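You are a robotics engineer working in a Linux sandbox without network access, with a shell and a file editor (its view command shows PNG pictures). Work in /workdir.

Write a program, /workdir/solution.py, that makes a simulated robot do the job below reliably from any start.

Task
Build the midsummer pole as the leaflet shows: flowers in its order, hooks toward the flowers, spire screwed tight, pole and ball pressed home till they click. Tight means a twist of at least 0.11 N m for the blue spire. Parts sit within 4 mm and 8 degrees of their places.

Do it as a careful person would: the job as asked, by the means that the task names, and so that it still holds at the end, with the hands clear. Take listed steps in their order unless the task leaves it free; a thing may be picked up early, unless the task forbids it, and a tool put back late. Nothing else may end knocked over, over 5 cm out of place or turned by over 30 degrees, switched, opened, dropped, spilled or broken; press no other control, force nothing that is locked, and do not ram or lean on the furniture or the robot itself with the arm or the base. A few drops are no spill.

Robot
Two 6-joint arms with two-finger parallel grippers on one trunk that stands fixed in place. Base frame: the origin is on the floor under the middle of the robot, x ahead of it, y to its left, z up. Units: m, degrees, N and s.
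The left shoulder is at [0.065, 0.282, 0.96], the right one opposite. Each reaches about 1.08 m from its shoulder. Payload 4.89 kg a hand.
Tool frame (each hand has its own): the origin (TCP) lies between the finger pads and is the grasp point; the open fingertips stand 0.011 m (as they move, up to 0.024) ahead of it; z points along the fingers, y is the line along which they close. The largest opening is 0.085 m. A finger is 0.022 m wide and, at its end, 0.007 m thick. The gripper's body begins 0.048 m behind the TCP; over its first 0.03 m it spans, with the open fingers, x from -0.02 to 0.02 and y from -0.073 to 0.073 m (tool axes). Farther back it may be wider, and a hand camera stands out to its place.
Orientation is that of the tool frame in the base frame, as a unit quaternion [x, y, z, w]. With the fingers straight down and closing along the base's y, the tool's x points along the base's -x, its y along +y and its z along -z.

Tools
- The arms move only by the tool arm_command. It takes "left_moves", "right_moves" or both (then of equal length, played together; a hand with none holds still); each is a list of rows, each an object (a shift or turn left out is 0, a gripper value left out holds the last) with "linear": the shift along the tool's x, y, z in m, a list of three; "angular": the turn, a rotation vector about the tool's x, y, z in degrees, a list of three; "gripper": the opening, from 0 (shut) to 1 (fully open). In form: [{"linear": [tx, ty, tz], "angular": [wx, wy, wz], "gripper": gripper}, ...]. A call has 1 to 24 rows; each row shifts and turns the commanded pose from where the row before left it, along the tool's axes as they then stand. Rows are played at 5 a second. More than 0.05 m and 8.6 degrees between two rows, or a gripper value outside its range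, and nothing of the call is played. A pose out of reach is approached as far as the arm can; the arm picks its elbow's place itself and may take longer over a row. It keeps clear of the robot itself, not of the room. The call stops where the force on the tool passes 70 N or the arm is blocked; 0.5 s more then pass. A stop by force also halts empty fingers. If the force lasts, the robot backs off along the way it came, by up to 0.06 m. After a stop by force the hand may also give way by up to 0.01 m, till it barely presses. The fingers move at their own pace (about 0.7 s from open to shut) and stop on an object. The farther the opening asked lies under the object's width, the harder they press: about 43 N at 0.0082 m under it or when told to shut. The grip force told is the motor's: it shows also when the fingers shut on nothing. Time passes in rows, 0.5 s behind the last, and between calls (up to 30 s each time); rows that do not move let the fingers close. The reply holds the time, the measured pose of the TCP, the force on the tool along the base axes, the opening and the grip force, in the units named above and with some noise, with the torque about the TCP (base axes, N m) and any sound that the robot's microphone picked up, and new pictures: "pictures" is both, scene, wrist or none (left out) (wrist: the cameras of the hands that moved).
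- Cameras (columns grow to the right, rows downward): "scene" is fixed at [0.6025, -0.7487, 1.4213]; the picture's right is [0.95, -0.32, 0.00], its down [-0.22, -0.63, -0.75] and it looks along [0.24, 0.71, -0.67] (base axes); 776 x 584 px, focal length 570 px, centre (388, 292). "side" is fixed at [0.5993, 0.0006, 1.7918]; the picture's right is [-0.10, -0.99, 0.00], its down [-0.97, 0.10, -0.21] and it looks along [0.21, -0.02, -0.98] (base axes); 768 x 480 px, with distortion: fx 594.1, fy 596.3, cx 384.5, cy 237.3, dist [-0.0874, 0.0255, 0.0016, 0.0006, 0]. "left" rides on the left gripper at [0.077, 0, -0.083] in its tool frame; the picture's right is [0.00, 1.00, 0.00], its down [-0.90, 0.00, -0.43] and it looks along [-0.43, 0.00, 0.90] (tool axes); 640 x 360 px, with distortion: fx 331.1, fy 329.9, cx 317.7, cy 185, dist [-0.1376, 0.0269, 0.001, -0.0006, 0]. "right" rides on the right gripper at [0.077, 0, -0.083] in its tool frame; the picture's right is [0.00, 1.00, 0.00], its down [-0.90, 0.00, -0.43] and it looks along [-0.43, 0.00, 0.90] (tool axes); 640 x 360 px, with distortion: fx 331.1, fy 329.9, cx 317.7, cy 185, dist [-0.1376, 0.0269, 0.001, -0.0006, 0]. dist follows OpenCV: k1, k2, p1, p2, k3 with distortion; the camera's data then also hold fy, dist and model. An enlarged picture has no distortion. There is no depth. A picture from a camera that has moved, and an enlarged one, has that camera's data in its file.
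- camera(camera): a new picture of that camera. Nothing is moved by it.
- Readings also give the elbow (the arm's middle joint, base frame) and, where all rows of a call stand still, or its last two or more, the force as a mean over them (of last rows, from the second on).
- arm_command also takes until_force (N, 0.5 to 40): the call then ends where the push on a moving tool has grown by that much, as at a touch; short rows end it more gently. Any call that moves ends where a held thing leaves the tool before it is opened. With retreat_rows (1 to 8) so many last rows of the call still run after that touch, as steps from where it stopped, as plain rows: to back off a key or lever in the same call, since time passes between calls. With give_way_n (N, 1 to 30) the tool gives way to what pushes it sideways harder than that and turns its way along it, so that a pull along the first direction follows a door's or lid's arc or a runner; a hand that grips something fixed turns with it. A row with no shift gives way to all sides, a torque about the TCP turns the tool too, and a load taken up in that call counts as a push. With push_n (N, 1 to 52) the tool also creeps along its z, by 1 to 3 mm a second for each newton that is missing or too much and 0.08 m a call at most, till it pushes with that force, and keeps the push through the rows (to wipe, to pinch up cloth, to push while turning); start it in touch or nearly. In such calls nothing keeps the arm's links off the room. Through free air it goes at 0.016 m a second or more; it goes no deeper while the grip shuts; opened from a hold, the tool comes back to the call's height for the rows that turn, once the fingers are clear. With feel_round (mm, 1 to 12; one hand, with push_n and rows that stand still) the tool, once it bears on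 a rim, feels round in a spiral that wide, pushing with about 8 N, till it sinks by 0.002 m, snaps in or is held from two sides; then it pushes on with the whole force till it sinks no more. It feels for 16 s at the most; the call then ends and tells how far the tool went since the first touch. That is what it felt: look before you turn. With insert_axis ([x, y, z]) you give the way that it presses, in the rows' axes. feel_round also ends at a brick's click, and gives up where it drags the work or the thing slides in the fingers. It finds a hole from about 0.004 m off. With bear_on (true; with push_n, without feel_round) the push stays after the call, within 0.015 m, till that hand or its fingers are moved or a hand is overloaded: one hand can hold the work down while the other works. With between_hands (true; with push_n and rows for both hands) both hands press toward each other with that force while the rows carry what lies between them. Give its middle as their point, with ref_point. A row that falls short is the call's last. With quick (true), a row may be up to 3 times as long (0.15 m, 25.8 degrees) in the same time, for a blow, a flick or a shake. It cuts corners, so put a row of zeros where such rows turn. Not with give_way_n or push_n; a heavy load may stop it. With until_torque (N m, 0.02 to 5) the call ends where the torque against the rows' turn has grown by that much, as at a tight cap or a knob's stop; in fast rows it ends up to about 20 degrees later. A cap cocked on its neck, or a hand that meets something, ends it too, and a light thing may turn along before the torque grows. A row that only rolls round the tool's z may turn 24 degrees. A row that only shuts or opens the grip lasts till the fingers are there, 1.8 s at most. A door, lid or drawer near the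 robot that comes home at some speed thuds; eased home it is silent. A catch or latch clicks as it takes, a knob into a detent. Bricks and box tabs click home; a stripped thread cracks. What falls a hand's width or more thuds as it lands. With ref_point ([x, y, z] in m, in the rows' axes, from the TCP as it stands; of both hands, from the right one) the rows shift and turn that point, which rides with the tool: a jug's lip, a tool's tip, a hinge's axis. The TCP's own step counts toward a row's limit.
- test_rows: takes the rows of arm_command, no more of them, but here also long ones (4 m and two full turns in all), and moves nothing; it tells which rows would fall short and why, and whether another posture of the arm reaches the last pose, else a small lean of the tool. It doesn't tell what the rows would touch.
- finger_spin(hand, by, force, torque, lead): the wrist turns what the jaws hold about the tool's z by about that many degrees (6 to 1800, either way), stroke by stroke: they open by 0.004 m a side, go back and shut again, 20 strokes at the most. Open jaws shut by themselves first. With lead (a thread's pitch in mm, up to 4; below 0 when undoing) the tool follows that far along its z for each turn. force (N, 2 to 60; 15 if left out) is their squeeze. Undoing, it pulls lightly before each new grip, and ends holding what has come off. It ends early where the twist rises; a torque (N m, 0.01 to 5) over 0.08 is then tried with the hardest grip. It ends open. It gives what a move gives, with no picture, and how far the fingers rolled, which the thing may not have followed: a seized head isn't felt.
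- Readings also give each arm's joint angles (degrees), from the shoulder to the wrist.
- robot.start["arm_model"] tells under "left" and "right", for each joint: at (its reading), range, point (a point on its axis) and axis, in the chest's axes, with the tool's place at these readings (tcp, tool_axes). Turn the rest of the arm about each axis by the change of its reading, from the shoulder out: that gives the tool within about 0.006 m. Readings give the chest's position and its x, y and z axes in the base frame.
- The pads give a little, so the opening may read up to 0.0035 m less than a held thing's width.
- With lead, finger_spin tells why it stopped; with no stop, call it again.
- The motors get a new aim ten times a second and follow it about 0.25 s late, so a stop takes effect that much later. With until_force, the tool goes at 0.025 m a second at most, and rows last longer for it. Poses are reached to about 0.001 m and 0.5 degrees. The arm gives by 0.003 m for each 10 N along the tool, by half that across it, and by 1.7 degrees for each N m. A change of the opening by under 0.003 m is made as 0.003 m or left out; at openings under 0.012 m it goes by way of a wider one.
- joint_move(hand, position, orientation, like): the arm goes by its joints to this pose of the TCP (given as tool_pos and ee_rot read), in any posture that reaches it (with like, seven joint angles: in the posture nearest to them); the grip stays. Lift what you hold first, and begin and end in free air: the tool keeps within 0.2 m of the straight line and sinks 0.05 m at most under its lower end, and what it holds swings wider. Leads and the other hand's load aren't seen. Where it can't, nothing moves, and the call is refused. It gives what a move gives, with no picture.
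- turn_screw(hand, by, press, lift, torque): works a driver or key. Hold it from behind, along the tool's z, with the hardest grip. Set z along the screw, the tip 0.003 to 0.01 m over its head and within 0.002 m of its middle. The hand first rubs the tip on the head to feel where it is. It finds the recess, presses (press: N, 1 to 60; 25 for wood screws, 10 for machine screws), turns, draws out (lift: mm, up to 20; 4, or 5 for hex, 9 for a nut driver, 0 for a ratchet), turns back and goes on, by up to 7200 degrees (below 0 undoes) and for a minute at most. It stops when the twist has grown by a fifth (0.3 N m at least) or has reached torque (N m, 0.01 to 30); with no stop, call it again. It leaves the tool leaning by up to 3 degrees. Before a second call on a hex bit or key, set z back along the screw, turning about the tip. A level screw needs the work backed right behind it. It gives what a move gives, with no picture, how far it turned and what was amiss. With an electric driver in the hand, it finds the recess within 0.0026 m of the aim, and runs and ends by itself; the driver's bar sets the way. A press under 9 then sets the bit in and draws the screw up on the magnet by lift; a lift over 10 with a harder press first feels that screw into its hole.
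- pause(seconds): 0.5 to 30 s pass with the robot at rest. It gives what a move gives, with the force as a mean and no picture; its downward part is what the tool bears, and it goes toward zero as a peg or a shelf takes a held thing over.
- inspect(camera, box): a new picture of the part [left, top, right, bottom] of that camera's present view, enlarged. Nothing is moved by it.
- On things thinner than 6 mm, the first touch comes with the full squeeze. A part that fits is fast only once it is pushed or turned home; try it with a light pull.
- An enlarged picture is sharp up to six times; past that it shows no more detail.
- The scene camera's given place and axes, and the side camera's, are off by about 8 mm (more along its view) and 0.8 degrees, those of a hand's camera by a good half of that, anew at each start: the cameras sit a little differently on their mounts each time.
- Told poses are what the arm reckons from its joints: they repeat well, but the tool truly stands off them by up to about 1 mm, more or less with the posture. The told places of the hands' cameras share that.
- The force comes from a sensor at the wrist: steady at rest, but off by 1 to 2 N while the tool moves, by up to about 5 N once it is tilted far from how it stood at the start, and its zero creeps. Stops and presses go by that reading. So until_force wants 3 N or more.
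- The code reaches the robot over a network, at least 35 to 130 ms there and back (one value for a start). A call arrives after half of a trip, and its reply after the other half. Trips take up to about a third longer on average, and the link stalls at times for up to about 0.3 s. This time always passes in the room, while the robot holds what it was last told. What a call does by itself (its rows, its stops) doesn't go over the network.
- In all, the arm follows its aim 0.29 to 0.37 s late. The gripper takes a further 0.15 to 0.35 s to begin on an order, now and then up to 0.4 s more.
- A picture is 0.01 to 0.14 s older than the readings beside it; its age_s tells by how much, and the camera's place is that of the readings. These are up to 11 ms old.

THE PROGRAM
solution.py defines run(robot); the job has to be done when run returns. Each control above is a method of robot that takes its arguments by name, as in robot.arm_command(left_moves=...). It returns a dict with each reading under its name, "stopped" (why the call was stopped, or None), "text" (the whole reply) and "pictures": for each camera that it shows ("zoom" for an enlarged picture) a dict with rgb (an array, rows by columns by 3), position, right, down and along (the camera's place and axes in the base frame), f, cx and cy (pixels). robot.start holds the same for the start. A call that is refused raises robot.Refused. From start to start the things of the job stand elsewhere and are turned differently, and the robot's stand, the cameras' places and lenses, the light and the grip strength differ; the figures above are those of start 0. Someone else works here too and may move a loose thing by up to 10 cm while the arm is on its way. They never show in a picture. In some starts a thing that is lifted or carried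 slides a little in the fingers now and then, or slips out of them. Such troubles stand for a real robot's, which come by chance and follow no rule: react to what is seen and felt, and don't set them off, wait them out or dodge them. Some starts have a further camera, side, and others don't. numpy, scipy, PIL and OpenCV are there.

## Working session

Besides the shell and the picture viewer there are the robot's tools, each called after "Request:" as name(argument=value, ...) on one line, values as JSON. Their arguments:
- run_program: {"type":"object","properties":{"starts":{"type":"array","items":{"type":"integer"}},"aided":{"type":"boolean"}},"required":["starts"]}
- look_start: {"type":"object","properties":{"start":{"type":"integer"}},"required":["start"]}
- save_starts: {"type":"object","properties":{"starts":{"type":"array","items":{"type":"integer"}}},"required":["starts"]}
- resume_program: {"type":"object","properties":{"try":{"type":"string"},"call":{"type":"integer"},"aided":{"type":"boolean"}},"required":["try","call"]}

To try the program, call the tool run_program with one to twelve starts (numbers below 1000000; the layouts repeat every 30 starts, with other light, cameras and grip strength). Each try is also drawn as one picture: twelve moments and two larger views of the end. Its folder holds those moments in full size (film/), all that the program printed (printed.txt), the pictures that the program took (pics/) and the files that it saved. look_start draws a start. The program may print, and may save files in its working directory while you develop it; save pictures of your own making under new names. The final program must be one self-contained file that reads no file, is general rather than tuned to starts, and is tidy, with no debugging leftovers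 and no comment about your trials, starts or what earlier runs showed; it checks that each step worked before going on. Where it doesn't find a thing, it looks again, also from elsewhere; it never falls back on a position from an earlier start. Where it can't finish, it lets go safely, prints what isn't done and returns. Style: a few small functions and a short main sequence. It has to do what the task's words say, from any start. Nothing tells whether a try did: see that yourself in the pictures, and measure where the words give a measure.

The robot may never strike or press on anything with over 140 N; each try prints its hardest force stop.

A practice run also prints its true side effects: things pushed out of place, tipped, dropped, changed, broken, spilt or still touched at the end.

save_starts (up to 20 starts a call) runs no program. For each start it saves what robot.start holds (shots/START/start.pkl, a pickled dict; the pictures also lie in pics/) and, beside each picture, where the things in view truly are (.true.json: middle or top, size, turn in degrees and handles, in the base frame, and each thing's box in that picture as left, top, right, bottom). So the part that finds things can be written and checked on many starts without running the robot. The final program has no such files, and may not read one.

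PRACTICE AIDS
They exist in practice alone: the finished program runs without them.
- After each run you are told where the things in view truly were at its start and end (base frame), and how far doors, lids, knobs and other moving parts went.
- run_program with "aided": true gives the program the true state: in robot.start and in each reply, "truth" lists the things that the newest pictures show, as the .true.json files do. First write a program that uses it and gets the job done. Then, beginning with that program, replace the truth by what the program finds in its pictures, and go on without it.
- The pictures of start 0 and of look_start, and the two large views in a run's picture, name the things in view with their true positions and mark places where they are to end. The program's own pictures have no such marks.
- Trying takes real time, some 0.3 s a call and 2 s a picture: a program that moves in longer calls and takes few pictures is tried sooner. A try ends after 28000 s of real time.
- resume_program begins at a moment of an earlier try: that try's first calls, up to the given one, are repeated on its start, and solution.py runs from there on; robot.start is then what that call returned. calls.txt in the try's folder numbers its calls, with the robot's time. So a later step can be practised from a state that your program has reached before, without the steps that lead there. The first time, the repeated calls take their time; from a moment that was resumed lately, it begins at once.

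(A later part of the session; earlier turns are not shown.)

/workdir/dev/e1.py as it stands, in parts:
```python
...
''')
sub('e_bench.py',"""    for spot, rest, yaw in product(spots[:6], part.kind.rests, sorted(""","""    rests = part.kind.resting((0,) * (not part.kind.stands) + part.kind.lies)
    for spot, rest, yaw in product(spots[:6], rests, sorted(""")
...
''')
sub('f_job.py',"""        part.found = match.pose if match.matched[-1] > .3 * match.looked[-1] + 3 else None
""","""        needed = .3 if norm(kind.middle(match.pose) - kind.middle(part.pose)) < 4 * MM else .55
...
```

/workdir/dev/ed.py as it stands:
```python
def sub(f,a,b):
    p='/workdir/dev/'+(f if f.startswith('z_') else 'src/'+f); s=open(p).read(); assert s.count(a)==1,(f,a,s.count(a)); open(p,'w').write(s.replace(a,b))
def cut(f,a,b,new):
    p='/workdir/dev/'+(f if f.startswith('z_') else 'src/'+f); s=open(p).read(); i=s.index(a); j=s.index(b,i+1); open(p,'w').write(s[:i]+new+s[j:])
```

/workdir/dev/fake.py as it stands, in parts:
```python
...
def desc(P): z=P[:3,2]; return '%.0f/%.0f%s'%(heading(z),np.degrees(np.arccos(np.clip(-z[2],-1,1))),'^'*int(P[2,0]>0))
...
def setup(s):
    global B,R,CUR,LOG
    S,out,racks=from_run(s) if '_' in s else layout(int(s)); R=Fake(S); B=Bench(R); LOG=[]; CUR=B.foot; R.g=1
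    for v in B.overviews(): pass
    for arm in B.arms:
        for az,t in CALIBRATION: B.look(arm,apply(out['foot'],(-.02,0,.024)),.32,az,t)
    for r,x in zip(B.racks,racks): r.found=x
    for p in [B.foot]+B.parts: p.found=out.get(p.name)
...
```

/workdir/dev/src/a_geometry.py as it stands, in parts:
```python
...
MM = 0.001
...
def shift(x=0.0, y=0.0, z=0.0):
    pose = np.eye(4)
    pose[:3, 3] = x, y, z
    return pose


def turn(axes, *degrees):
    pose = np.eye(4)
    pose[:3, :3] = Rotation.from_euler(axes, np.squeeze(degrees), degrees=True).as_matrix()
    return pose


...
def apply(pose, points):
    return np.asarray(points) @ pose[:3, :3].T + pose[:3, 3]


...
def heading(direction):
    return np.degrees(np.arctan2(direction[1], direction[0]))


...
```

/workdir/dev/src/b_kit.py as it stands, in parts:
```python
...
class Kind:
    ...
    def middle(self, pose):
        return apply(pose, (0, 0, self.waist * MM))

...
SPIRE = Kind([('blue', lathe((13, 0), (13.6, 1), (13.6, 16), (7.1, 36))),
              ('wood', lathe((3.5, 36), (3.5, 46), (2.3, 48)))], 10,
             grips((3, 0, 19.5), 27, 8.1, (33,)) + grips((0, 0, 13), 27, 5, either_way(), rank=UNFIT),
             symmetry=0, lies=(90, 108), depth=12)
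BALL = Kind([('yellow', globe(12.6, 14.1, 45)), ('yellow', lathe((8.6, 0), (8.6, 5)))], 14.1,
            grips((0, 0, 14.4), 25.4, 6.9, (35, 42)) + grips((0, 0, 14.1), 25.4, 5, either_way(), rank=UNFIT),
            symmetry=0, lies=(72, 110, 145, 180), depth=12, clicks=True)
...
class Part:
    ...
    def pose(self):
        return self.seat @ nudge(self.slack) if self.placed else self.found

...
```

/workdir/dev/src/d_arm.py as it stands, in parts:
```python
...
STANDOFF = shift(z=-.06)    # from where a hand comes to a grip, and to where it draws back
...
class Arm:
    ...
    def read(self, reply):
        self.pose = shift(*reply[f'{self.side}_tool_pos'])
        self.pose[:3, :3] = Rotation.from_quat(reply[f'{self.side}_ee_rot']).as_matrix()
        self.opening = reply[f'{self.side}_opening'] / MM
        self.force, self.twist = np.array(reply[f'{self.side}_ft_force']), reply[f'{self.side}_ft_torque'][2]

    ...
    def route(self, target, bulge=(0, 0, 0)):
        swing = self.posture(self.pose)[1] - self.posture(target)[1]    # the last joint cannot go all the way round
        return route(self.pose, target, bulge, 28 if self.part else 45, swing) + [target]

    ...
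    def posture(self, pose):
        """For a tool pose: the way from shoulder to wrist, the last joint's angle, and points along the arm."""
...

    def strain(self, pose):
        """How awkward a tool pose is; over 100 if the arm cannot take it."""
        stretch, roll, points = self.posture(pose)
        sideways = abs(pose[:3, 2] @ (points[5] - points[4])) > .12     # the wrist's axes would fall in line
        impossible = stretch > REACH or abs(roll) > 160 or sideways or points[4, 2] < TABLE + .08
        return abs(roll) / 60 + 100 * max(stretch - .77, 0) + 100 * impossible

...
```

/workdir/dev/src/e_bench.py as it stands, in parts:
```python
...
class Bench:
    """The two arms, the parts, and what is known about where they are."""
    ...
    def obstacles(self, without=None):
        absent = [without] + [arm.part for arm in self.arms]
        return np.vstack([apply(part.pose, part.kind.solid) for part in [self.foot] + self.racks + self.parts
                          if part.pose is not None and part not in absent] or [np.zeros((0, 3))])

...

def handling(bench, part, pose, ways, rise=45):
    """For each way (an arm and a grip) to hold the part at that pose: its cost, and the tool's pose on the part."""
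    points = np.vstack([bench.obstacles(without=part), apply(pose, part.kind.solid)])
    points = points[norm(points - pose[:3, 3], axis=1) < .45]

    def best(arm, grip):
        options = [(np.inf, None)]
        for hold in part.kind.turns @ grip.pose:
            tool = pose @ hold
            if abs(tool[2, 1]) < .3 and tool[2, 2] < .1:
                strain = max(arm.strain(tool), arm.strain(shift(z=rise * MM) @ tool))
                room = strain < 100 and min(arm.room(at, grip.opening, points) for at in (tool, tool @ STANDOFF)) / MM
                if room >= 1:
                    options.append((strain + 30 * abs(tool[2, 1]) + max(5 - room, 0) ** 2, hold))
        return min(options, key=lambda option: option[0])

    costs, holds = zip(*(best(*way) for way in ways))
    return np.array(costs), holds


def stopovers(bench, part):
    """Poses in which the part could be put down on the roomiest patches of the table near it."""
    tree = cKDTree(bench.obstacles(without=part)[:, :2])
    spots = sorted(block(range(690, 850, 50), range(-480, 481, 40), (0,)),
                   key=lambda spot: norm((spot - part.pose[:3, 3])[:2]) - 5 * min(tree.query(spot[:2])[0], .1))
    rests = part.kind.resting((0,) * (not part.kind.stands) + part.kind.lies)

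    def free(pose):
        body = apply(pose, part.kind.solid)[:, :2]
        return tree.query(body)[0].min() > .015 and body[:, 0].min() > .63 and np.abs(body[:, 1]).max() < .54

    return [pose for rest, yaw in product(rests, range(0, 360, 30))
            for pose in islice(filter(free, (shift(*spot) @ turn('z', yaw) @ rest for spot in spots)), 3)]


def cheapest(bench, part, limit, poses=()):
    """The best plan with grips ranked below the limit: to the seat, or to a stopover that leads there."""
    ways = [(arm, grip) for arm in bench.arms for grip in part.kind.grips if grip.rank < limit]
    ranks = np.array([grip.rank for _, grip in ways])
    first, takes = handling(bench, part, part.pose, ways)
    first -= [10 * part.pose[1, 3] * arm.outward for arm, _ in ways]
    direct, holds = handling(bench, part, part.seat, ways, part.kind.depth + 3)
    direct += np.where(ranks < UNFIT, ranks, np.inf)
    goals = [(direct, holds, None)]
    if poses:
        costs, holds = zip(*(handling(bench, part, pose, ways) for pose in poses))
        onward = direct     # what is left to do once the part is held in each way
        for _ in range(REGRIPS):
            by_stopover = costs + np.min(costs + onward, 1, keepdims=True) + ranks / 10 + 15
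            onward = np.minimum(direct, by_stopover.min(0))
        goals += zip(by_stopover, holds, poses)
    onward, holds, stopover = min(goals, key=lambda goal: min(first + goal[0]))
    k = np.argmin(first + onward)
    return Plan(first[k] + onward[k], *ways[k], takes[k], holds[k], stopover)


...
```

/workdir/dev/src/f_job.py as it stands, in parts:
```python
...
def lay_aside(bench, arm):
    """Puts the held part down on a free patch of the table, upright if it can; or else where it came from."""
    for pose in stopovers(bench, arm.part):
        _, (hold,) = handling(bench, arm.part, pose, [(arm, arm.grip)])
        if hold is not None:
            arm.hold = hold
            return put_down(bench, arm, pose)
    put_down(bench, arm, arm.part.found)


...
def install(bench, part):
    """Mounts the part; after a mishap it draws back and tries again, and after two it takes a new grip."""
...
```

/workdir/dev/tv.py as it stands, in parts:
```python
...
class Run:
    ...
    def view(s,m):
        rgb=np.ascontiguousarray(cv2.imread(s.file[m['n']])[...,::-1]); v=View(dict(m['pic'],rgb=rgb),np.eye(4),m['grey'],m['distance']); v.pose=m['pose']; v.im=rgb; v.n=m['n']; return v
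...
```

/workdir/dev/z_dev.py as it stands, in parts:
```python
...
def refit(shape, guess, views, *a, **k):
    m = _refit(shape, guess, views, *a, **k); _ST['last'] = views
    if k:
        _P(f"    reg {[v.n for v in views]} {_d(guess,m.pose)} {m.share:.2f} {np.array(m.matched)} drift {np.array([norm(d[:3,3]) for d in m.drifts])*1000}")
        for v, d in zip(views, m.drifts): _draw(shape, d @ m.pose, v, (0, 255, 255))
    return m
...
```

```bash
cd /workdir; export OMP_NUM_THREADS=1; cat > dev/t31.py <<'E'
import sys; sys.argv=['x']
src=open('/workdir/dev/fake.py').read().split("if __name__")[0]; exec(src)
setup('28')
for CUR in B.parts:
    if CUR.name=='short bar': break
    CUR.placed=True
_go=Bench.go
def go(b,arm,target,opening=None):
    r=_go(b,arm,target,opening)
    if not r:
        print('no way',arm.side,arm.pose[:3,3],desc(arm.pose),arm.posture(arm.pose)[:2],'->',target[:3,3],desc(target),arm.posture(target)[:2])
        for p in arm.route(target)[::2]: print('   ',p[:3,3],desc(p),np.array(arm.posture(p)[:2]))
        raise SystemExit
    return r
Bench.go=go
install(B,CUR)
E
python dev/t31.py; grep -n "short bar" -A45 runs/036_start28/out.txt | grep -v "^--" | cut -c1-190 | sed -n '/== short/,$p' | head -50
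```

```text
no way left [ 0.71 -0.28  0.81] -0/45^ (np.float64(0.7554117989008309), np.float64(143.16160980889617)) -> [ 0.87 -0.03  1.04] -69/45^ (np.float64(0.7283873683587369), np.float64(-131.95703452558615))
    [ 0.71 -0.28  0.81] 0/45^ [  0.76 142.91]
    [ 0.71 -0.28  0.81] 2/45^ [  0.76 140.89]
    [ 0.71 -0.27  0.81] 6/45^ [  0.76 136.88]
    [ 0.72 -0.27  0.82] 11/45^ [  0.77 130.81]
    [ 0.72 -0.26  0.82] 18/45^ [  0.79 122.55]
    [ 0.72 -0.26  0.83] 27/45^ [  0.8 112. ]
    [ 0.73 -0.25  0.84] 36/45^ [ 0.83 99.3 ]
    [ 0.73 -0.24  0.85] 47/45^ [ 0.86 85.05]
    [ 0.74 -0.23  0.86] 59/45^ [ 0.89 70.32]
    [ 0.75 -0.22  0.87] 71/45^ [ 0.93 56.25]
    [ 0.75 -0.21  0.88] 84/45^ [ 0.96 43.53]
    [ 0.76 -0.19  0.89] 98/45^ [ 0.99 32.29]
    [ 0.77 -0.18  0.9 ] 112/45^ [ 1.02 22.32]
    [ 0.78 -0.17  0.91] 127/45^ [ 1.03 13.27]
    [ 0.79 -0.16  0.92] 142/45^ [1.04 4.78]
    [ 0.79 -0.14  0.93] 157/45^ [ 1.04 -3.48]
    [ 0.8  -0.13  0.95] 171/45^ [  1.02 -11.85]
    [ 0.81 -0.12  0.96] -174/45^ [  1.   -20.62]
    [ 0.82 -0.11  0.97] -160/45^ [  0.97 -30.13]
    [ 0.82 -0.09  0.98] -147/45^ [  0.94 -40.67]
    [ 0.83 -0.08  0.99] -134/45^ [  0.9  -52.41]
    [ 0.84 -0.07  1.  ] -122/45^ [  0.86 -65.3 ]
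    [ 0.84 -0.06  1.01] -110/45^ [  0.83 -78.81]
    [ 0.85 -0.05  1.01] -100/45^ [  0.8  -92.05]
    [ 0.85 -0.05  1.02] -91/45^ [   0.77 -104.03]
    [ 0.86 -0.04  1.03] -84/45^ [   0.76 -114.08]
    [ 0.86 -0.03  1.03] -77/45^ [   0.74 -121.9 ]
    [ 0.86 -0.03  1.04] -73/45^ [   0.73 -127.47]
    [ 0.87 -0.03  1.04] -70/45^ [   0.73 -130.82]
    [ 0.87 -0.03  1.04] -69/45^ [   0.73 -131.96]
319:== short bar after call 253 t=525.9
320-   plan right c20 w22/36 88/35^ > 180/35^ stopover [ 740. -280.  740.] up1.0 yaw 90 cpu 10.9
321-  254 t=542.9 r travel<approach n=24 p=[ 837.2 -328.   852.9] F=[1.1 1.  0.6] T=[-0.2, 0.09, 0.05] o=36.0 right joints allow a turn about the tool's z of: [100.0, -240.0]
322-  255 t=544.4 r travel<approach n=4 p=[ 835.6 -337.6  816.4] F=[1.  0.8 0.4] T=[-0.16, 0.09, 0.04] o=36.0 right joints allow a turn about the tool's z of: [100.0, -250.0]
323-    rest [256] [ 0.6  0.3 -0. ] [-0.  -0.   0.2] 0.88 [227]
324-   plan right c20 w22/36 88/35^ > 180/35^ stopover [ 740. -280.  740.] up1.0 yaw 90 cpu 11.1
325-  257 t=557.0 r grasp<fetch n=3 p=[ 837.  -336.7  815.4] F=[1.6 0.6 0.6] T=[-0.16, 0.15, 0.1] o=36.0 right joints allow a turn about the tool's z of: [100.0, -250.0]
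326-  258 t=560.3 r grasp<fetch n=3 p=[ 838.4 -302.3  766.7] F=[0.9 0.2 1. ] T=[-0.14, 0.05, 0.02] o=36.0 right joints allow a turn about the tool's z of: [90.0, -250.0]
327-  259 t=561.6 r set_fingers<grasp n=1 p=[ 838.4 -302.3  766.8] F=[0.6 0.5 0.9] T=[-0.17, 0.06, 0.01] o=22.0 right joints allow a turn about the tool's z of: [90.0, -250.0]
328-  260 t=563.1 r withdraw<fetch n=4 p=[ 838.3 -302.1  811.3] F=[1.3 0.2 0.4] T=[-0.09, 0.1, 0.05] o=22.0 right joints allow a turn about the tool's z of: [90.0, -250.0]
329-  261 t=567.9 r travel<put_down n=20 p=[ 768.6 -280.5  806.9] F=[ 1.   0.7 -0.2] T=[-0.04, 0.13, 0.01] o=22.0 right joints allow a turn about the tool's z of: [170.0, -170.0]
330-  262 t=571.6 r put_down<fetch n=15 p=[ 767.8 -280.6  767. ] F=[0.9 1.  1.3] T=[-0.1, 0.03, 0.05] o=22.0 right joints allow a turn about the tool's z of: [170.0, -170.0] stopped in row 1
331-  263 t=572.9 r set_fingers<let_go n=1 p=[ 767.3 -280.5  766.8] F=[1.  0.6 0.6] T=[-0.03, 0.04, 0.01] o=32.0 right joints allow a turn about the tool's z of: [170.0, -170.0]
332-  264 t=574.2 r let_go<put_down n=3 p=[ 801.9 -280.9  816.4] F=[0.7 0.8 0.1] T=[-0.05, 0.08, 0.0] o=32.0 right joints allow a turn about the tool's z of: [170.0, -170.0]
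333-   plan left c8 w22/36 -0/45^ > -69/45^  cpu 0.1
334-  265 t=577.7 r travel<approach n=13 p=[ 580.1 -358.4 1059.9] F=[ 0.8 -0.1  0.2] T=[-0.01, 0.13, -0.01] o=32.0 right joints allow a turn about the tool's z of: [200.0, -140.0]
335-  266 t=584.6 l travel<approach n=24 p=[567.1 -27.  995.9] F=[0.  0.  0.7] T=[-0.01, 0.02, -0.01] o=36.0 left joints allow a turn about the tool's z of: [230.0, -110.0]
336-  267 t=588.7 l travel<approach n=24 p=[ 526.  -200.9  865.8] F=[ 1.  -0.3  0.3] T=[0.03, 0.14, 0.0] o=36.0 left hand out of reach, approached as far as the arm can: row 17 (row 17: join
337-  268 t=589.7 l travel<approach n=8 p=[ 527.8 -201.6  863.4] F=[ 0.3 -0.6 -0.5] T=[0.04, 0.02, 0.05] o=36.0 left hand out of reach, approached as far as the arm can: row 1 (row 1: joint 
338-    rest [269] [ 2.4 -1.8 -0. ] [-0.  -0.  -0.2] 0.60 [73]
339-   plan left c8 w22/36 -0/45^ > -69/45^  cpu 0.1
340-  270 t=591.0 l grasp<fetch n=11 p=[ 533.1 -203.3  862.3] F=[ 0.4 -0.5 -0.2] T=[0.03, 0.03, 0.03] o=36.0 left hand out of reach, approached as far as the arm can: row 2 (row 2: joint 6 a
341-  271 t=592.2 l grasp<fetch n=11 p=[ 539.7 -203.5  859.7] F=[ 0.2 -0.7 -0.2] T=[0.06, 0.0, 0.06] o=36.0 left hand out of reach, approached as far as the arm can: row 2 (row 2: joint 6 at
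342-  272 t=593.7 l set_fingers<let_go n=1 p=[ 539.7 -203.4  859.6] F=[ 0.3 -0.7 -0.3] T=[0.05, 0.02, 0.06] o=32.0 left joints allow a turn about the tool's z of: [350.0, 0.0]
343-  273 t=595.1 l let_go<grasp n=3 p=[ 518.3 -182.5  911.6] F=[ 0.7 -0.8 -0.4] T=[0.07, 0.06, 0.02] o=32.0 left joints allow a turn about the tool's z of: [350.0, 0.0]
344:! mishap: the fingers missed the short bar
345:  find short bar
346-  274 t=601.4 l travel<look n=24 p=[ 672.3  190.  1010. ] F=[-0.1 -0.3 -0.1] T=[0.04, -0.02, -0.03] o=32.0 left joints allow a turn about the tool's z of: [190.0, -160.0]
347-  275 t=604.9 l travel<look n=14 p=[ 732.8  336.5 1048.8] F=[-0.2 -0.2  0.1] T=[0.03, -0.04, 0.0] o=32.0 left joints allow a turn about the tool's z of: [120.0, -220.0]
348-  277 t=607.8 l travel<look n=10 p=[ 818.1  228.8 1042. ] F=[-0.4 -0.2  0.2] T=[0.01, -0.05, 0.0] o=32.0 left joints allow a turn about the tool's z of: [180.0, -170.0]
349-  279 t=609.8 l travel<look n=6 p=[ 720.6  160.3 1080.4] F=[-0.2  0.6  0. ] T=[-0.08, -0.01, -0.02] o=32.0 left joints allow a turn about the tool's z of: [180.0, -160.0]
350-  281 t=612.1 r travel<look n=7 p=[ 732.8 -417.7 1048.8] F=[-0.5  0.5  0.2] T=[-0.08, -0.07, -0.01] o=32.0 right joints allow a turn about the tool's z of: [230.0, -110.0]
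351-  283 t=614.9 r travel<look n=10 p=[ 818.6 -310.8 1042.7] F=[0.2 0.5 0.3] T=[-0.09, 0.04, -0.04] o=32.0 right joints allow a turn about the tool's z of: [170.0, -170.0]
352-  285 t=617.0 r travel<look n=6 p=[ 720.9 -240.4 1080.9] F=[0.6 0.7 0.1] T=[-0.06, 0.08, -0.02] o=32.0 right joints allow a turn about the tool's z of: [170.0, -170.0]
353-  stock rack [889.  236.9 740. ] 177 [88, 59, 35, 35]
354-  stock rack [ 927.7 -345.6  740. ] 3 [91, 60, 33, 33]
355-  stock rack [737.7 278.5 740. ] 176 [83, 40, 35, 31]
356:  stock short bar [ 741.2 -280.6  740. ] 90 [85, 61, 15, 14]
357-  stock spire [705.6 -78.9 740. ] 0 [76]
358-  stock ball [721.7 -14.7 740. ] -0 [91]
359-  stock large left wreath [740.6 314.  746. ] 176 [81, 77, 50, 48]
360-  stock large right wreath [745.5 385.4 746. ] 176 [81, 77, 50, 48]
361-  stock small left wreath [735.4 242.3 746. ] 175 [77, 74, 64, 59]
362-  stock small right wreath [730.2 170.7 746. ] 175 [77, 74, 64, 59]
363-  search [276, 278, 280, 282, 284, 286] cpu 14 [ 741.2 -280.6  747. ] up1.00 0.86| [ 741.2 -280.6  747. ] up1.00 0.86| [ 741.2 -280.6  747. ] up1.00 0.86| [ 741.2 -280.6  747. ] up1.00 0
364-  287 t=640.3 r travel<look n=14 p=[ 700.7 -339.2  862.9] F=[0.7 0.1 0.9] T=[-0.07, 0.1, 0.02] o=32.0 right joints allow a turn about the tool's z of: [240.0, -110.0]
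365-  289 t=643.9 r travel<look n=14 p=[ 724.7 -280.7  882.1] F=[0.1 0.4 0.2] T=[-0.04, 0.01, -0.02] o=32.0 right joints allow a turn about the tool's z of: [170.0, -170.0]
366-  291 t=647.0 r travel<look n=11 p=[ 697.8 -236.8  868.6] F=[0.  0.6 0.2] T=[-0.07, 0.02, -0.02] o=32.0 right joints allow a turn about the tool's z of: [120.0, -220.0]
367-  search [288, 290, 292] cpu 7 [ 741.1 -280.5  747. ] up1.00 0.71| [ 741.1 -280.5  747. ] up1.00 0.71| [ 741.1 -280.5  747. ] up1.00 0.71| [ 741.1 -280.5  747. ] up1.00 0.71| [ 741.1 -28
368:  found short bar [ 741.4 -280.4  746.4] axis [0.0, -0.01, 1.0]
```

```bash
cd /workdir; export OMP_NUM_THREADS=1; python - <<'E'
exec(open('/workdir/dev/ed.py').read())
cut('e_bench.py','def handling(','def stopovers(','''def handling(bench, part, pose, ways, rise=45):
    """For each way to hold the part at that pose: its cost, and the tool's pose on the part.

    A way is an arm, a grip, and the sense in which the wrist has rolled if the camera is on top.
    """
    points = np.vstack([bench.obstacles(without=part), apply(pose, part.kind.solid)])
    points = points[norm(points - pose[:3, 3], axis=1) < .45]
    best = {}
    for arm, grip in {way[:2] for way in ways}:
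        for hold in part.kind.turns @ grip.pose:
            tool = pose @ hold
            if abs(tool[2, 1]) > .3 or tool[2, 2] > .1:
                continue
            strain = max(arm.strain(tool), arm.strain(shift(z=rise * MM) @ tool))
            room = strain < 100 and min(arm.room(at, grip.opening, points) for at in (tool, tool @ STANDOFF)) / MM
            if room >= 1:
                cost = strain + 30 * abs(tool[2, 1]) + max(5 - room, 0) ** 2
                for sense in (arm.sense(tool),) if tool[2, 0] > .3 else (1, -1):
                    if cost < best.get((arm, grip, sense), (np.inf,))[0]:
                        best[arm, grip, sense] = cost, hold
    costs, holds = zip(*(best.get(way, (np.inf, None)) for way in ways))
    return np.array(costs), holds


''')
sub('e_bench.py',"""    ways = [(arm, grip) for arm in bench.arms for grip in part.kind.grips if grip.rank < limit]
    ranks = np.array([grip.rank for _, grip in ways])
""","""    ways = list(product(bench.arms, (grip for grip in part.kind.grips if grip.rank < limit), (1, -1)))
    ranks = np.array([grip.rank for _, grip, _ in ways])
""")
sub('e_bench.py',"arm.outward for arm, _ in ways]","arm.outward for arm, _, _ in ways]")
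sub('e_bench.py',"*ways[k], takes[k]","*ways[k][:2], takes[k]")
sub('f_job.py',"[(arm, arm.grip)])","[(arm, arm.grip, arm.sense(arm.pose))])")
sub('d_arm.py',"    def strain(self, pose):","""    def sense(self, pose):
        return 1 if self.posture(pose)[1] > 0 else -1

    def strain(self, pose):""")
E
(V= timeout 570 python dev/fake.py 28 13 15 16 17 18 19 20 21 22 > /tmp/f1.txt 2>&1 & timeout 570 python dev/fake.py 7 23 24 25 26 27 11 > /tmp/f2.txt 2>&1; wait); cat /tmp/f1.txt /tmp/f2.txt
```

```text
28 sim 773 cpu 60 short 0 set() short b:r c20 88/35^>90/35^ via [ 0.74 -0.28] yaw-0 up1 | short b:l c8 -90/45^>-69/45^ g-1000
13 sim 728 cpu 36 short 0 set() 
15 sim 727 cpu 36 short 0 set() 
16 sim 728 cpu 36 short 0 set() 
17 sim 724 cpu 34 short 0 set() 
18 sim 727 cpu 34 short 0 set() 
19 sim 726 cpu 33 short 0 set() 
20 sim 719 cpu 33 short 0 set() 
21 sim 722 cpu 34 short 0 {'reach right short bar'} 
22 sim 736 cpu 39 short 0 {'reach right short bar'} 
7 sim 762 cpu 56 short 0 set() short b:r c23 78/45^>120/45^ via [ 0.79 -0.32] yaw30 up1 | short b:l c12 -60/35^>-75/35^ g-1000
23 sim 734 cpu 33 short 0 set() 
24 sim 729 cpu 34 short 0 set() 
25 sim 729 cpu 36 short 0 set() 
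26 sim 725 cpu 36 short 0 set() 
27 sim 727 cpu 31 short 0 set() 
11 sim 728 cpu 35 short 0 {'arms left orange flower'} 
```

```bash
cd /workdir; export OMP_NUM_THREADS=1; ls runs | tr '\n' ' ' | cut -c1-1800; cat > dev/t32.py <<'E'
exec(open('/workdir/dev/tv.py').read())
def ballfit(guess,vs,tool,new):
    frame=shift(*BALL.middle(guess))@turn('z',heading(tool[:3,2]))
    jumps=[shift(z=-s*MM) for s in (0,7,14,21)]; fr=(6,3,6,2,6,0)
    if new: fr=(6,3,6,8,8,0); jumps+=[turn('xy',*l) for l in product((-20,0,20),repeat=2)]
    m=refit(BALL.shape,guess,vs,frame,fr,jumps); ax=frame[:3,:3].T@m.pose[:3,2]
    return f'd{(BALL.middle(m.pose)-BALL.middle(guess))*1000} base{(m.pose-guess)[:3,3]*1000} lean{np.degrees(ax[:2])} {m.share:.2f}'
np.set_printoptions(precision=1)
for d in sorted(glob.glob('/workdir/runs/0[23]*_start*')):
    if not os.path.exists(d+'/rec.pkl'): continue
    R=Run(os.path.basename(d)); recs=[r for r in R.rec if r['what']=='measure' and r['part']=='ball' and 'pose' in r]
    for r in recs[:3]:
        try: vs=[R.view(v) for v in r['views'][-2:]]
        except Exception as e: print(d,e); break
        sp=Part('s',SPIRE,found=r['parent'])
        m=refit(SPIRE.shape,r['parent'],vs,shift(*r['parent'][:3,3]),(8,8,0,0,0,0),[np.eye(4)],drift=.7)
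        for v,dr in zip(vs,m.drifts): v.pose=inv(dr)@v.pose
        print(d[-11:],vs[0].n,'old',ballfit(r['guess'],vs,r['tool'],0),'| new',ballfit(r['guess'],vs,r['tool'],1),flush=True)
E
timeout 500 python dev/t32.py
```

```text
002_start0 003_start0 004_start0 005_start0 005_start13 005_start7 006_start0 007_start0 008_start0 009_start0 010_start0 011_start0 012_start0 013_start0 014_start0 015_start0 016_start0 017_start0 018_start0 019_start1 019_start2 019_start3 019_start4 019_start5 019_start6 020_start1 020_start2 020_start3 021_start1 021_start2 022_start1 023_start1 024_start3 024_start4 024_start5 024_start6 025_start10 025_start11 025_start12 025_start13 025_start14 025_start15 025_start16 025_start17 025_start18 025_start19 025_start8 025_start9 026_start10 026_start12 026_start13 026_start14 026_start15 026_start16 026_start17 026_start19 026_start3 026_start6 026_start7 026_start8 027_start0 027_start1 027_start10 027_start11 027_start13 027_start18 027_start2 027_start4 027_start5 027_start6 027_start7 027_start9 028_start10 028_start11 028_start17 028_start6 028_start7 028_start9 029_start31 029_start33 029_start37 029_start39 029_start41 029_start44 029_start47 029_start49 030_start32 030_start34 030_start35 030_start36 030_start37 030_start38 030_start40 030_start47 031_start32 031_start34 031_start35 031_start38 031_start42 031_start43 031_start45 031_start46 032_start30 032_start33 032_start34 032_start39 032_start41 032_start44 032_start48 032_start49 033_start60 033_start67 033_start71 034_start20 034_start21 034_start22 034_start23 034_start24 035_start25 035_start26 035_start27 035_start28 035_start29 036_start28 036_start29 037_start0 
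/024_start3 241 old d[ 1.3  1.4 -0.1] base[ 1.3  1.2 -0. ] lean[-0.8  0.3] 0.68 | new d[ 1.3  1.4 -0. ] base[ 1.3  1.  -0. ] lean[-1.2  1.6] 0.67
025_start11 421 old d[ 0.2 -2.2  0.1] base[ 0.  -2.2  0.1] lean[0.5 0.7] 0.50 | new d[ 0.2 -2.1 -0.1] base[ 3.9 -3.9  0.5] lean[-16.5   2.2] 0.51
025_start18 420 old d[-0.3 -0.7  1.3] base[-0.1 -0.6  1.3] lean[-1.1 -0.2] 0.54 | new d[-0.3 -0.8  1.3] base[-0.1 -0.4  1.3] lean[-1.5 -1.2] 0.54
/025_start9 394 old d[-0.1  0.2  0.3] base[ 0.3 -0.   0.3] lean[-1.7  0.5] 0.56 | new d[-0.   0.2  0.2] base[ 0.3 -0.2  0.3] lean[-1.9  1.3] 0.55
026_start10 348 old d[ 1.2 -0.7 -0.5] base[ 1.2 -0.7 -0.5] lean[-0.3 -0.4] 0.58 | new d[ 1.2 -0.8 -0.5] base[ 1.2 -0.6 -0.5] lean[-0.4 -1.1] 0.59
026_start12 387 old d[-0.2  1.  -0.3] base[-0.3  1.  -0.3] lean[0.5 0.2] 0.46 | new d[-0.1  1.1 -0.4] base[-0.4  0.9 -0.4] lean[0.6 0.9] 0.45
026_start13 386 old d[-1.  -0.   0.4] base[-1.2 -0.1  0.4] lean[1.  0.7] 0.50 | new d[-1.  -0.   0.4] base[-1.3 -0.2  0.4] lean[1.  1.3] 0.48
026_start14 346 old d[-0.3 -0.3  0.4] base[-0.6 -0.3  0.4] lean[1.  0.1] 0.46 | new d[-0.8 -0.1  0.1] base[ 3.3 -1.9  0.9] lean[-18.9  -0.3] 0.47
026_start15 369 old d[ 1.7  1.5 -1.3] base[ 1.9  1.5 -1.3] lean[-1.  -0.2] 0.64 | new d[ 1.6  1.5 -1.3] base[ 2.   1.3 -1.3] lean[-1.3  0.8] 0.64
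026_start16 353 old d[-2.2  1.3  0.3] base[-2.3  1.3  0.3] lean[ 0.3 -0.1] 0.50 | new d[-2.1  1.3  0.2] base[-2.3  1.3  0.2] lean[0.7 0.2] 0.48
026_start17 410 old d[-2.1  0.6  0.6] base[-2.4  0.6  0.6] lean[1.3 0.4] 0.57 | new d[-2.1  0.7  0.3] base[ 2.  -1.1  1. ] lean[-18.1   0.2] 0.58
026_start19 346 old d[ 0.2 -1.7 -0.2] base[ 0.  -1.8 -0.2] lean[0.4 0.2] 0.63 | new d[ 0.1 -1.7 -0.2] base[-0.1 -1.8 -0.2] lean[0.4 0.5] 0.61
/026_start3 368 old d[0.8 1.  1.2] base[0.9 0.8 1.2] lean[-0.9  0.4] 0.69 | new d[0.8 1.  1.2] base[0.9 0.5 1.2] lean[-1.3  1.5] 0.72
/026_start6 373 old d[-0.5  0.3 -0.2] base[-0.2  0.3 -0.2] lean[-0.9 -0. ] 0.45 | new d[ 1.8  0.6 -2.1] base[-2.3 -0.  -1.5] lean[17.  -1.5] 0.51
/026_start7 362 old d[ 0.6 -0.3  0.5] base[ 0.5 -0.3  0.5] lean[0.5 0.4] 0.55 | new d[ 0.3 -0.4  0.1] base[4.8 0.3 0.8] lean[-18.3   1.4] 0.59
/026_start8 373 old d[ 1.3  0.8 -1.8] base[ 1.3  0.8 -1.8] lean[0.4 0.1] 0.58 | new d[ 1.4  0.8 -1.8] base[ 1.5  0.6 -1.8] lean[0.3 0.9] 0.58
/027_start0 393 old d[ 1.2 -0.5 -1. ] base[ 1.5 -0.4 -1. ] lean[-1.6  0.2] 0.64 | new d[ 1.1 -0.5 -1.1] base[ 5.6  0.3 -0.4] lean[-18.5   1.8] 0.66
/027_start1 369 old d[ 0.4 -0.1 -0.2] base[ 0.1 -0.  -0.2] lean[1.2 0.1] 0.42 | new d[ 0.6 -0.3 -0.4] base[-0.1  0.1 -0.4] lean[ 3.  -0.4] 0.46
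/027_start2 391 old d[-0.1  0.8  0.2] base[-0.2  0.8  0.2] lean[0.5 0.5] 0.58 | new d[-0.   0.8  0.2] base[-0.3  0.7  0.2] lean[0.5 1. ] 0.61
/027_start4 438 old d[ 1.1 -0.5  0.4] base[ 1.4 -0.7  0.4] lean[-1.5  0.6] 0.60 | new d[ 1.1 -0.5  0.5] base[ 1.3 -0.8  0.5] lean[-1.7  0.9] 0.61
/027_start9 425 old d[ 0.5  0.4 -0.3] base[ 0.3  0.3 -0.3] lean[0.4 0.7] 0.57 | new d[ 0.5  0.5 -0.3] base[ 0.6 -0.1 -0.3] lean[-1.   2.1] 0.56
028_start17 308 old d[-1.7  0.8  0.5] base[-2.   0.8  0.5] lean[1.4 0.4] 0.59 | new d[-1.6  0.8  0.5] base[-2.1  0.7  0.5] lean[1.4 1.3] 0.59
028_start17 311 old d[-0.1 -0.4 -0.4] base[ 0.1 -0.6 -0.4] lean[-1.1  0.1] 0.54 | new d[-0.1 -0.4 -0.4] base[ 0.1 -0.6 -0.4] lean[-1.2  0.5] 0.51
030_start35 622 old d[ 1.9 -0.6  0.2] base[ 2.2 -0.6  0.2] lean[-1.   0.4] 0.54 | new d[ 1.8 -0.7 -0.1] base[6.4 0.  0.6] lean[-18.7   0.6] 0.56
030_start36 483 old d[ 0.1 -1.1 -0.2] base[-0.2 -1.  -0.2] lean[1.1 0.9] 0.45 | new d[ 0.2 -1.1 -0.3] base[-0.5 -1.4 -0.3] lean[2.2 2.7] 0.46
030_start37 439 old d[0.1 1.6 0.2] base[0.2 1.6 0.2] lean[-0.5  0. ] 0.62 | new d[0.2 1.6 0.2] base[0.2 1.7 0.2] lean[-0.2 -0.1] 0.63
030_start38 778 old d[ 1.1  0.8 -0.5] base[ 1.2  0.9 -0.5] lean[-0.3 -0.1] 0.52 | new d[ 0.8  0.6 -0.7] base[5.1 1.8 0. ] lean[-18.    1.9] 0.56
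030_start40 499 old d[0.7 0.2 0.3] base[0.6 0.1 0.3] lean[ 0.1 -0. ] 0.44 | new d[ 0.1  0.1 -0.1] base[4.8 0.9 0.7] lean[-19.5   0.6] 0.45
030_start47 360 old d[-0.9 -0.7  0.1] base[-1.  -0.7  0.1] lean[ 0.5 -0.2] 0.55 | new d[-0.9 -0.7  0.1] base[-1.1 -0.7  0.1] lean[0.8 0.2] 0.55
031_start32 589 old d[ 0.4 -0.4  0.2] base[ 0.6 -0.6  0.2] lean[-1.4  1. ] 0.55 | new d[ 0.5 -0.3  0.2] base[ 0.5 -1.   0.3] lean[-1.5  2.9] 0.53
031_start35 384 old d[ 1.1 -0.6  0.4] base[ 1.3 -0.6  0.4] lean[-0.8  0.1] 0.53 | new d[ 1.  -0.6  0.4] base[ 1.3 -0.6  0.5] lean[-1.1  0.3] 0.55
031_start38 442 old d[ 0.8  0.6 -0.1] base[ 0.4  0.5 -0.1] lean[1.5 0.4] 0.53 | new d[ 0.8  0.6 -0.1] base[ 0.4  0.5 -0.1] lean[1.8 0.2] 0.52
031_start42 367 old d[0.  0.4 0.5] base[0.3 0.4 0.5] lean[-1.1  0.1] 0.63 | new d[-0.   0.3  0. ] base[-3.2 -0.9  0.4] lean[13.7  0.6] 0.64
031_start43 370 old d[-0.5 -0.4  0.5] base[-0.6 -0.4  0.5] lean[-0.1  0.5] 0.56 | new d[-0.4 -0.3  0.5] base[-0.8 -0.5  0.5] lean[0.6 1.6] 0.55
031_start45 381 old d[-0.1  0.1  0.1] base[-0.   0.2  0.1] lean[-0.6 -0.2] 0.59 | new d[-0.1  0.   0.1] base[-0.   0.3  0.1] lean[-0.8 -1.1] 0.61
031_start46 377 old d[ 0.1 -0.  -0. ] base[-0.2 -0.1 -0. ] lean[1.1 0.5] 0.47 | new d[-0.3  0.2 -0.3] base[-3.8  1.1  0.1] lean[14.8  1.6] 0.49
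032_start30 469 old d[ 1.   0.3 -0. ] base[ 1.2  0.4 -0. ] lean[-0.8 -0. ] 0.56 | new d[ 1.   0.3 -0. ] base[ 1.2  0.5 -0. ] lean[-1.  -0.4] 0.55
032_start33 444 old d[-0.4  0.2 -0.3] base[-0.3  0.1 -0.3] lean[-0.8  0. ] 0.51 | new d[-0.3  0.2 -0.3] base[-0.3 -0.  -0.3] lean[-1.   0.6] 0.53
032_start34 438 old d[-0.9 -0.3  1. ] base[-0.6 -0.5  1. ] lean[-1.5  0.5] 0.46 | new d[-0.9 -0.2  1. ] base[-0.8 -0.7  1. ] lean[-1.2  1.7] 0.46
032_start39 384 old d[-0.5  0.7  0.7] base[-0.9  0.7  0.8] lean[1.2 0.7] 0.51 | new d[-0.4  0.8  0.7] base[-1.1  0.5  0.7] lean[1.9 2.1] 0.53
032_start41 514 old d[-0.8 -1.5  1.2] base[-1.  -1.6  1.2] lean[0.6 0.7] 0.57 | new d[-0.7 -1.5  1.2] base[-0.8 -1.9  1.2] lean[-0.3  2.3] 0.56
032_start48 423 old d[-1.3 -0.5  0.6] base[-1.2 -0.5  0.6] lean[-1.   0.2] 0.54 | new d[-1.4 -0.5  0.6] base[-1.1 -0.5  0.6] lean[-1.5  0.3] 0.54
036_start29 435 old d[ 0.6 -0.7 -0.2] base[ 0.5 -0.8 -0.2] lean[0.2 0.1] 0.31 | new d[0.2 0.3 1.4] base[-2.9 -5.7  3.1] lean[19.2 19.3] 0.34
036_start29 445 old d[ 0.9 -0.3 -3.9] base[ 0.9 -0.4 -3.9] lean[0.1 0. ] 0.30 | new d[-0.1 -1.2  0.8] base[-5.7  0.8  2.1] lean[ 19.2 -14.5] 0.34
036_start29 448 old d[-1.1  0.3  5. ] base[-1.2  0.2  5. ] lean[0.5 0.1] 0.33 | new d[-0.6 -1.9  4.2] base[-6.3  0.5  5.6] lean[ 19.3 -16.3] 0.38
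```

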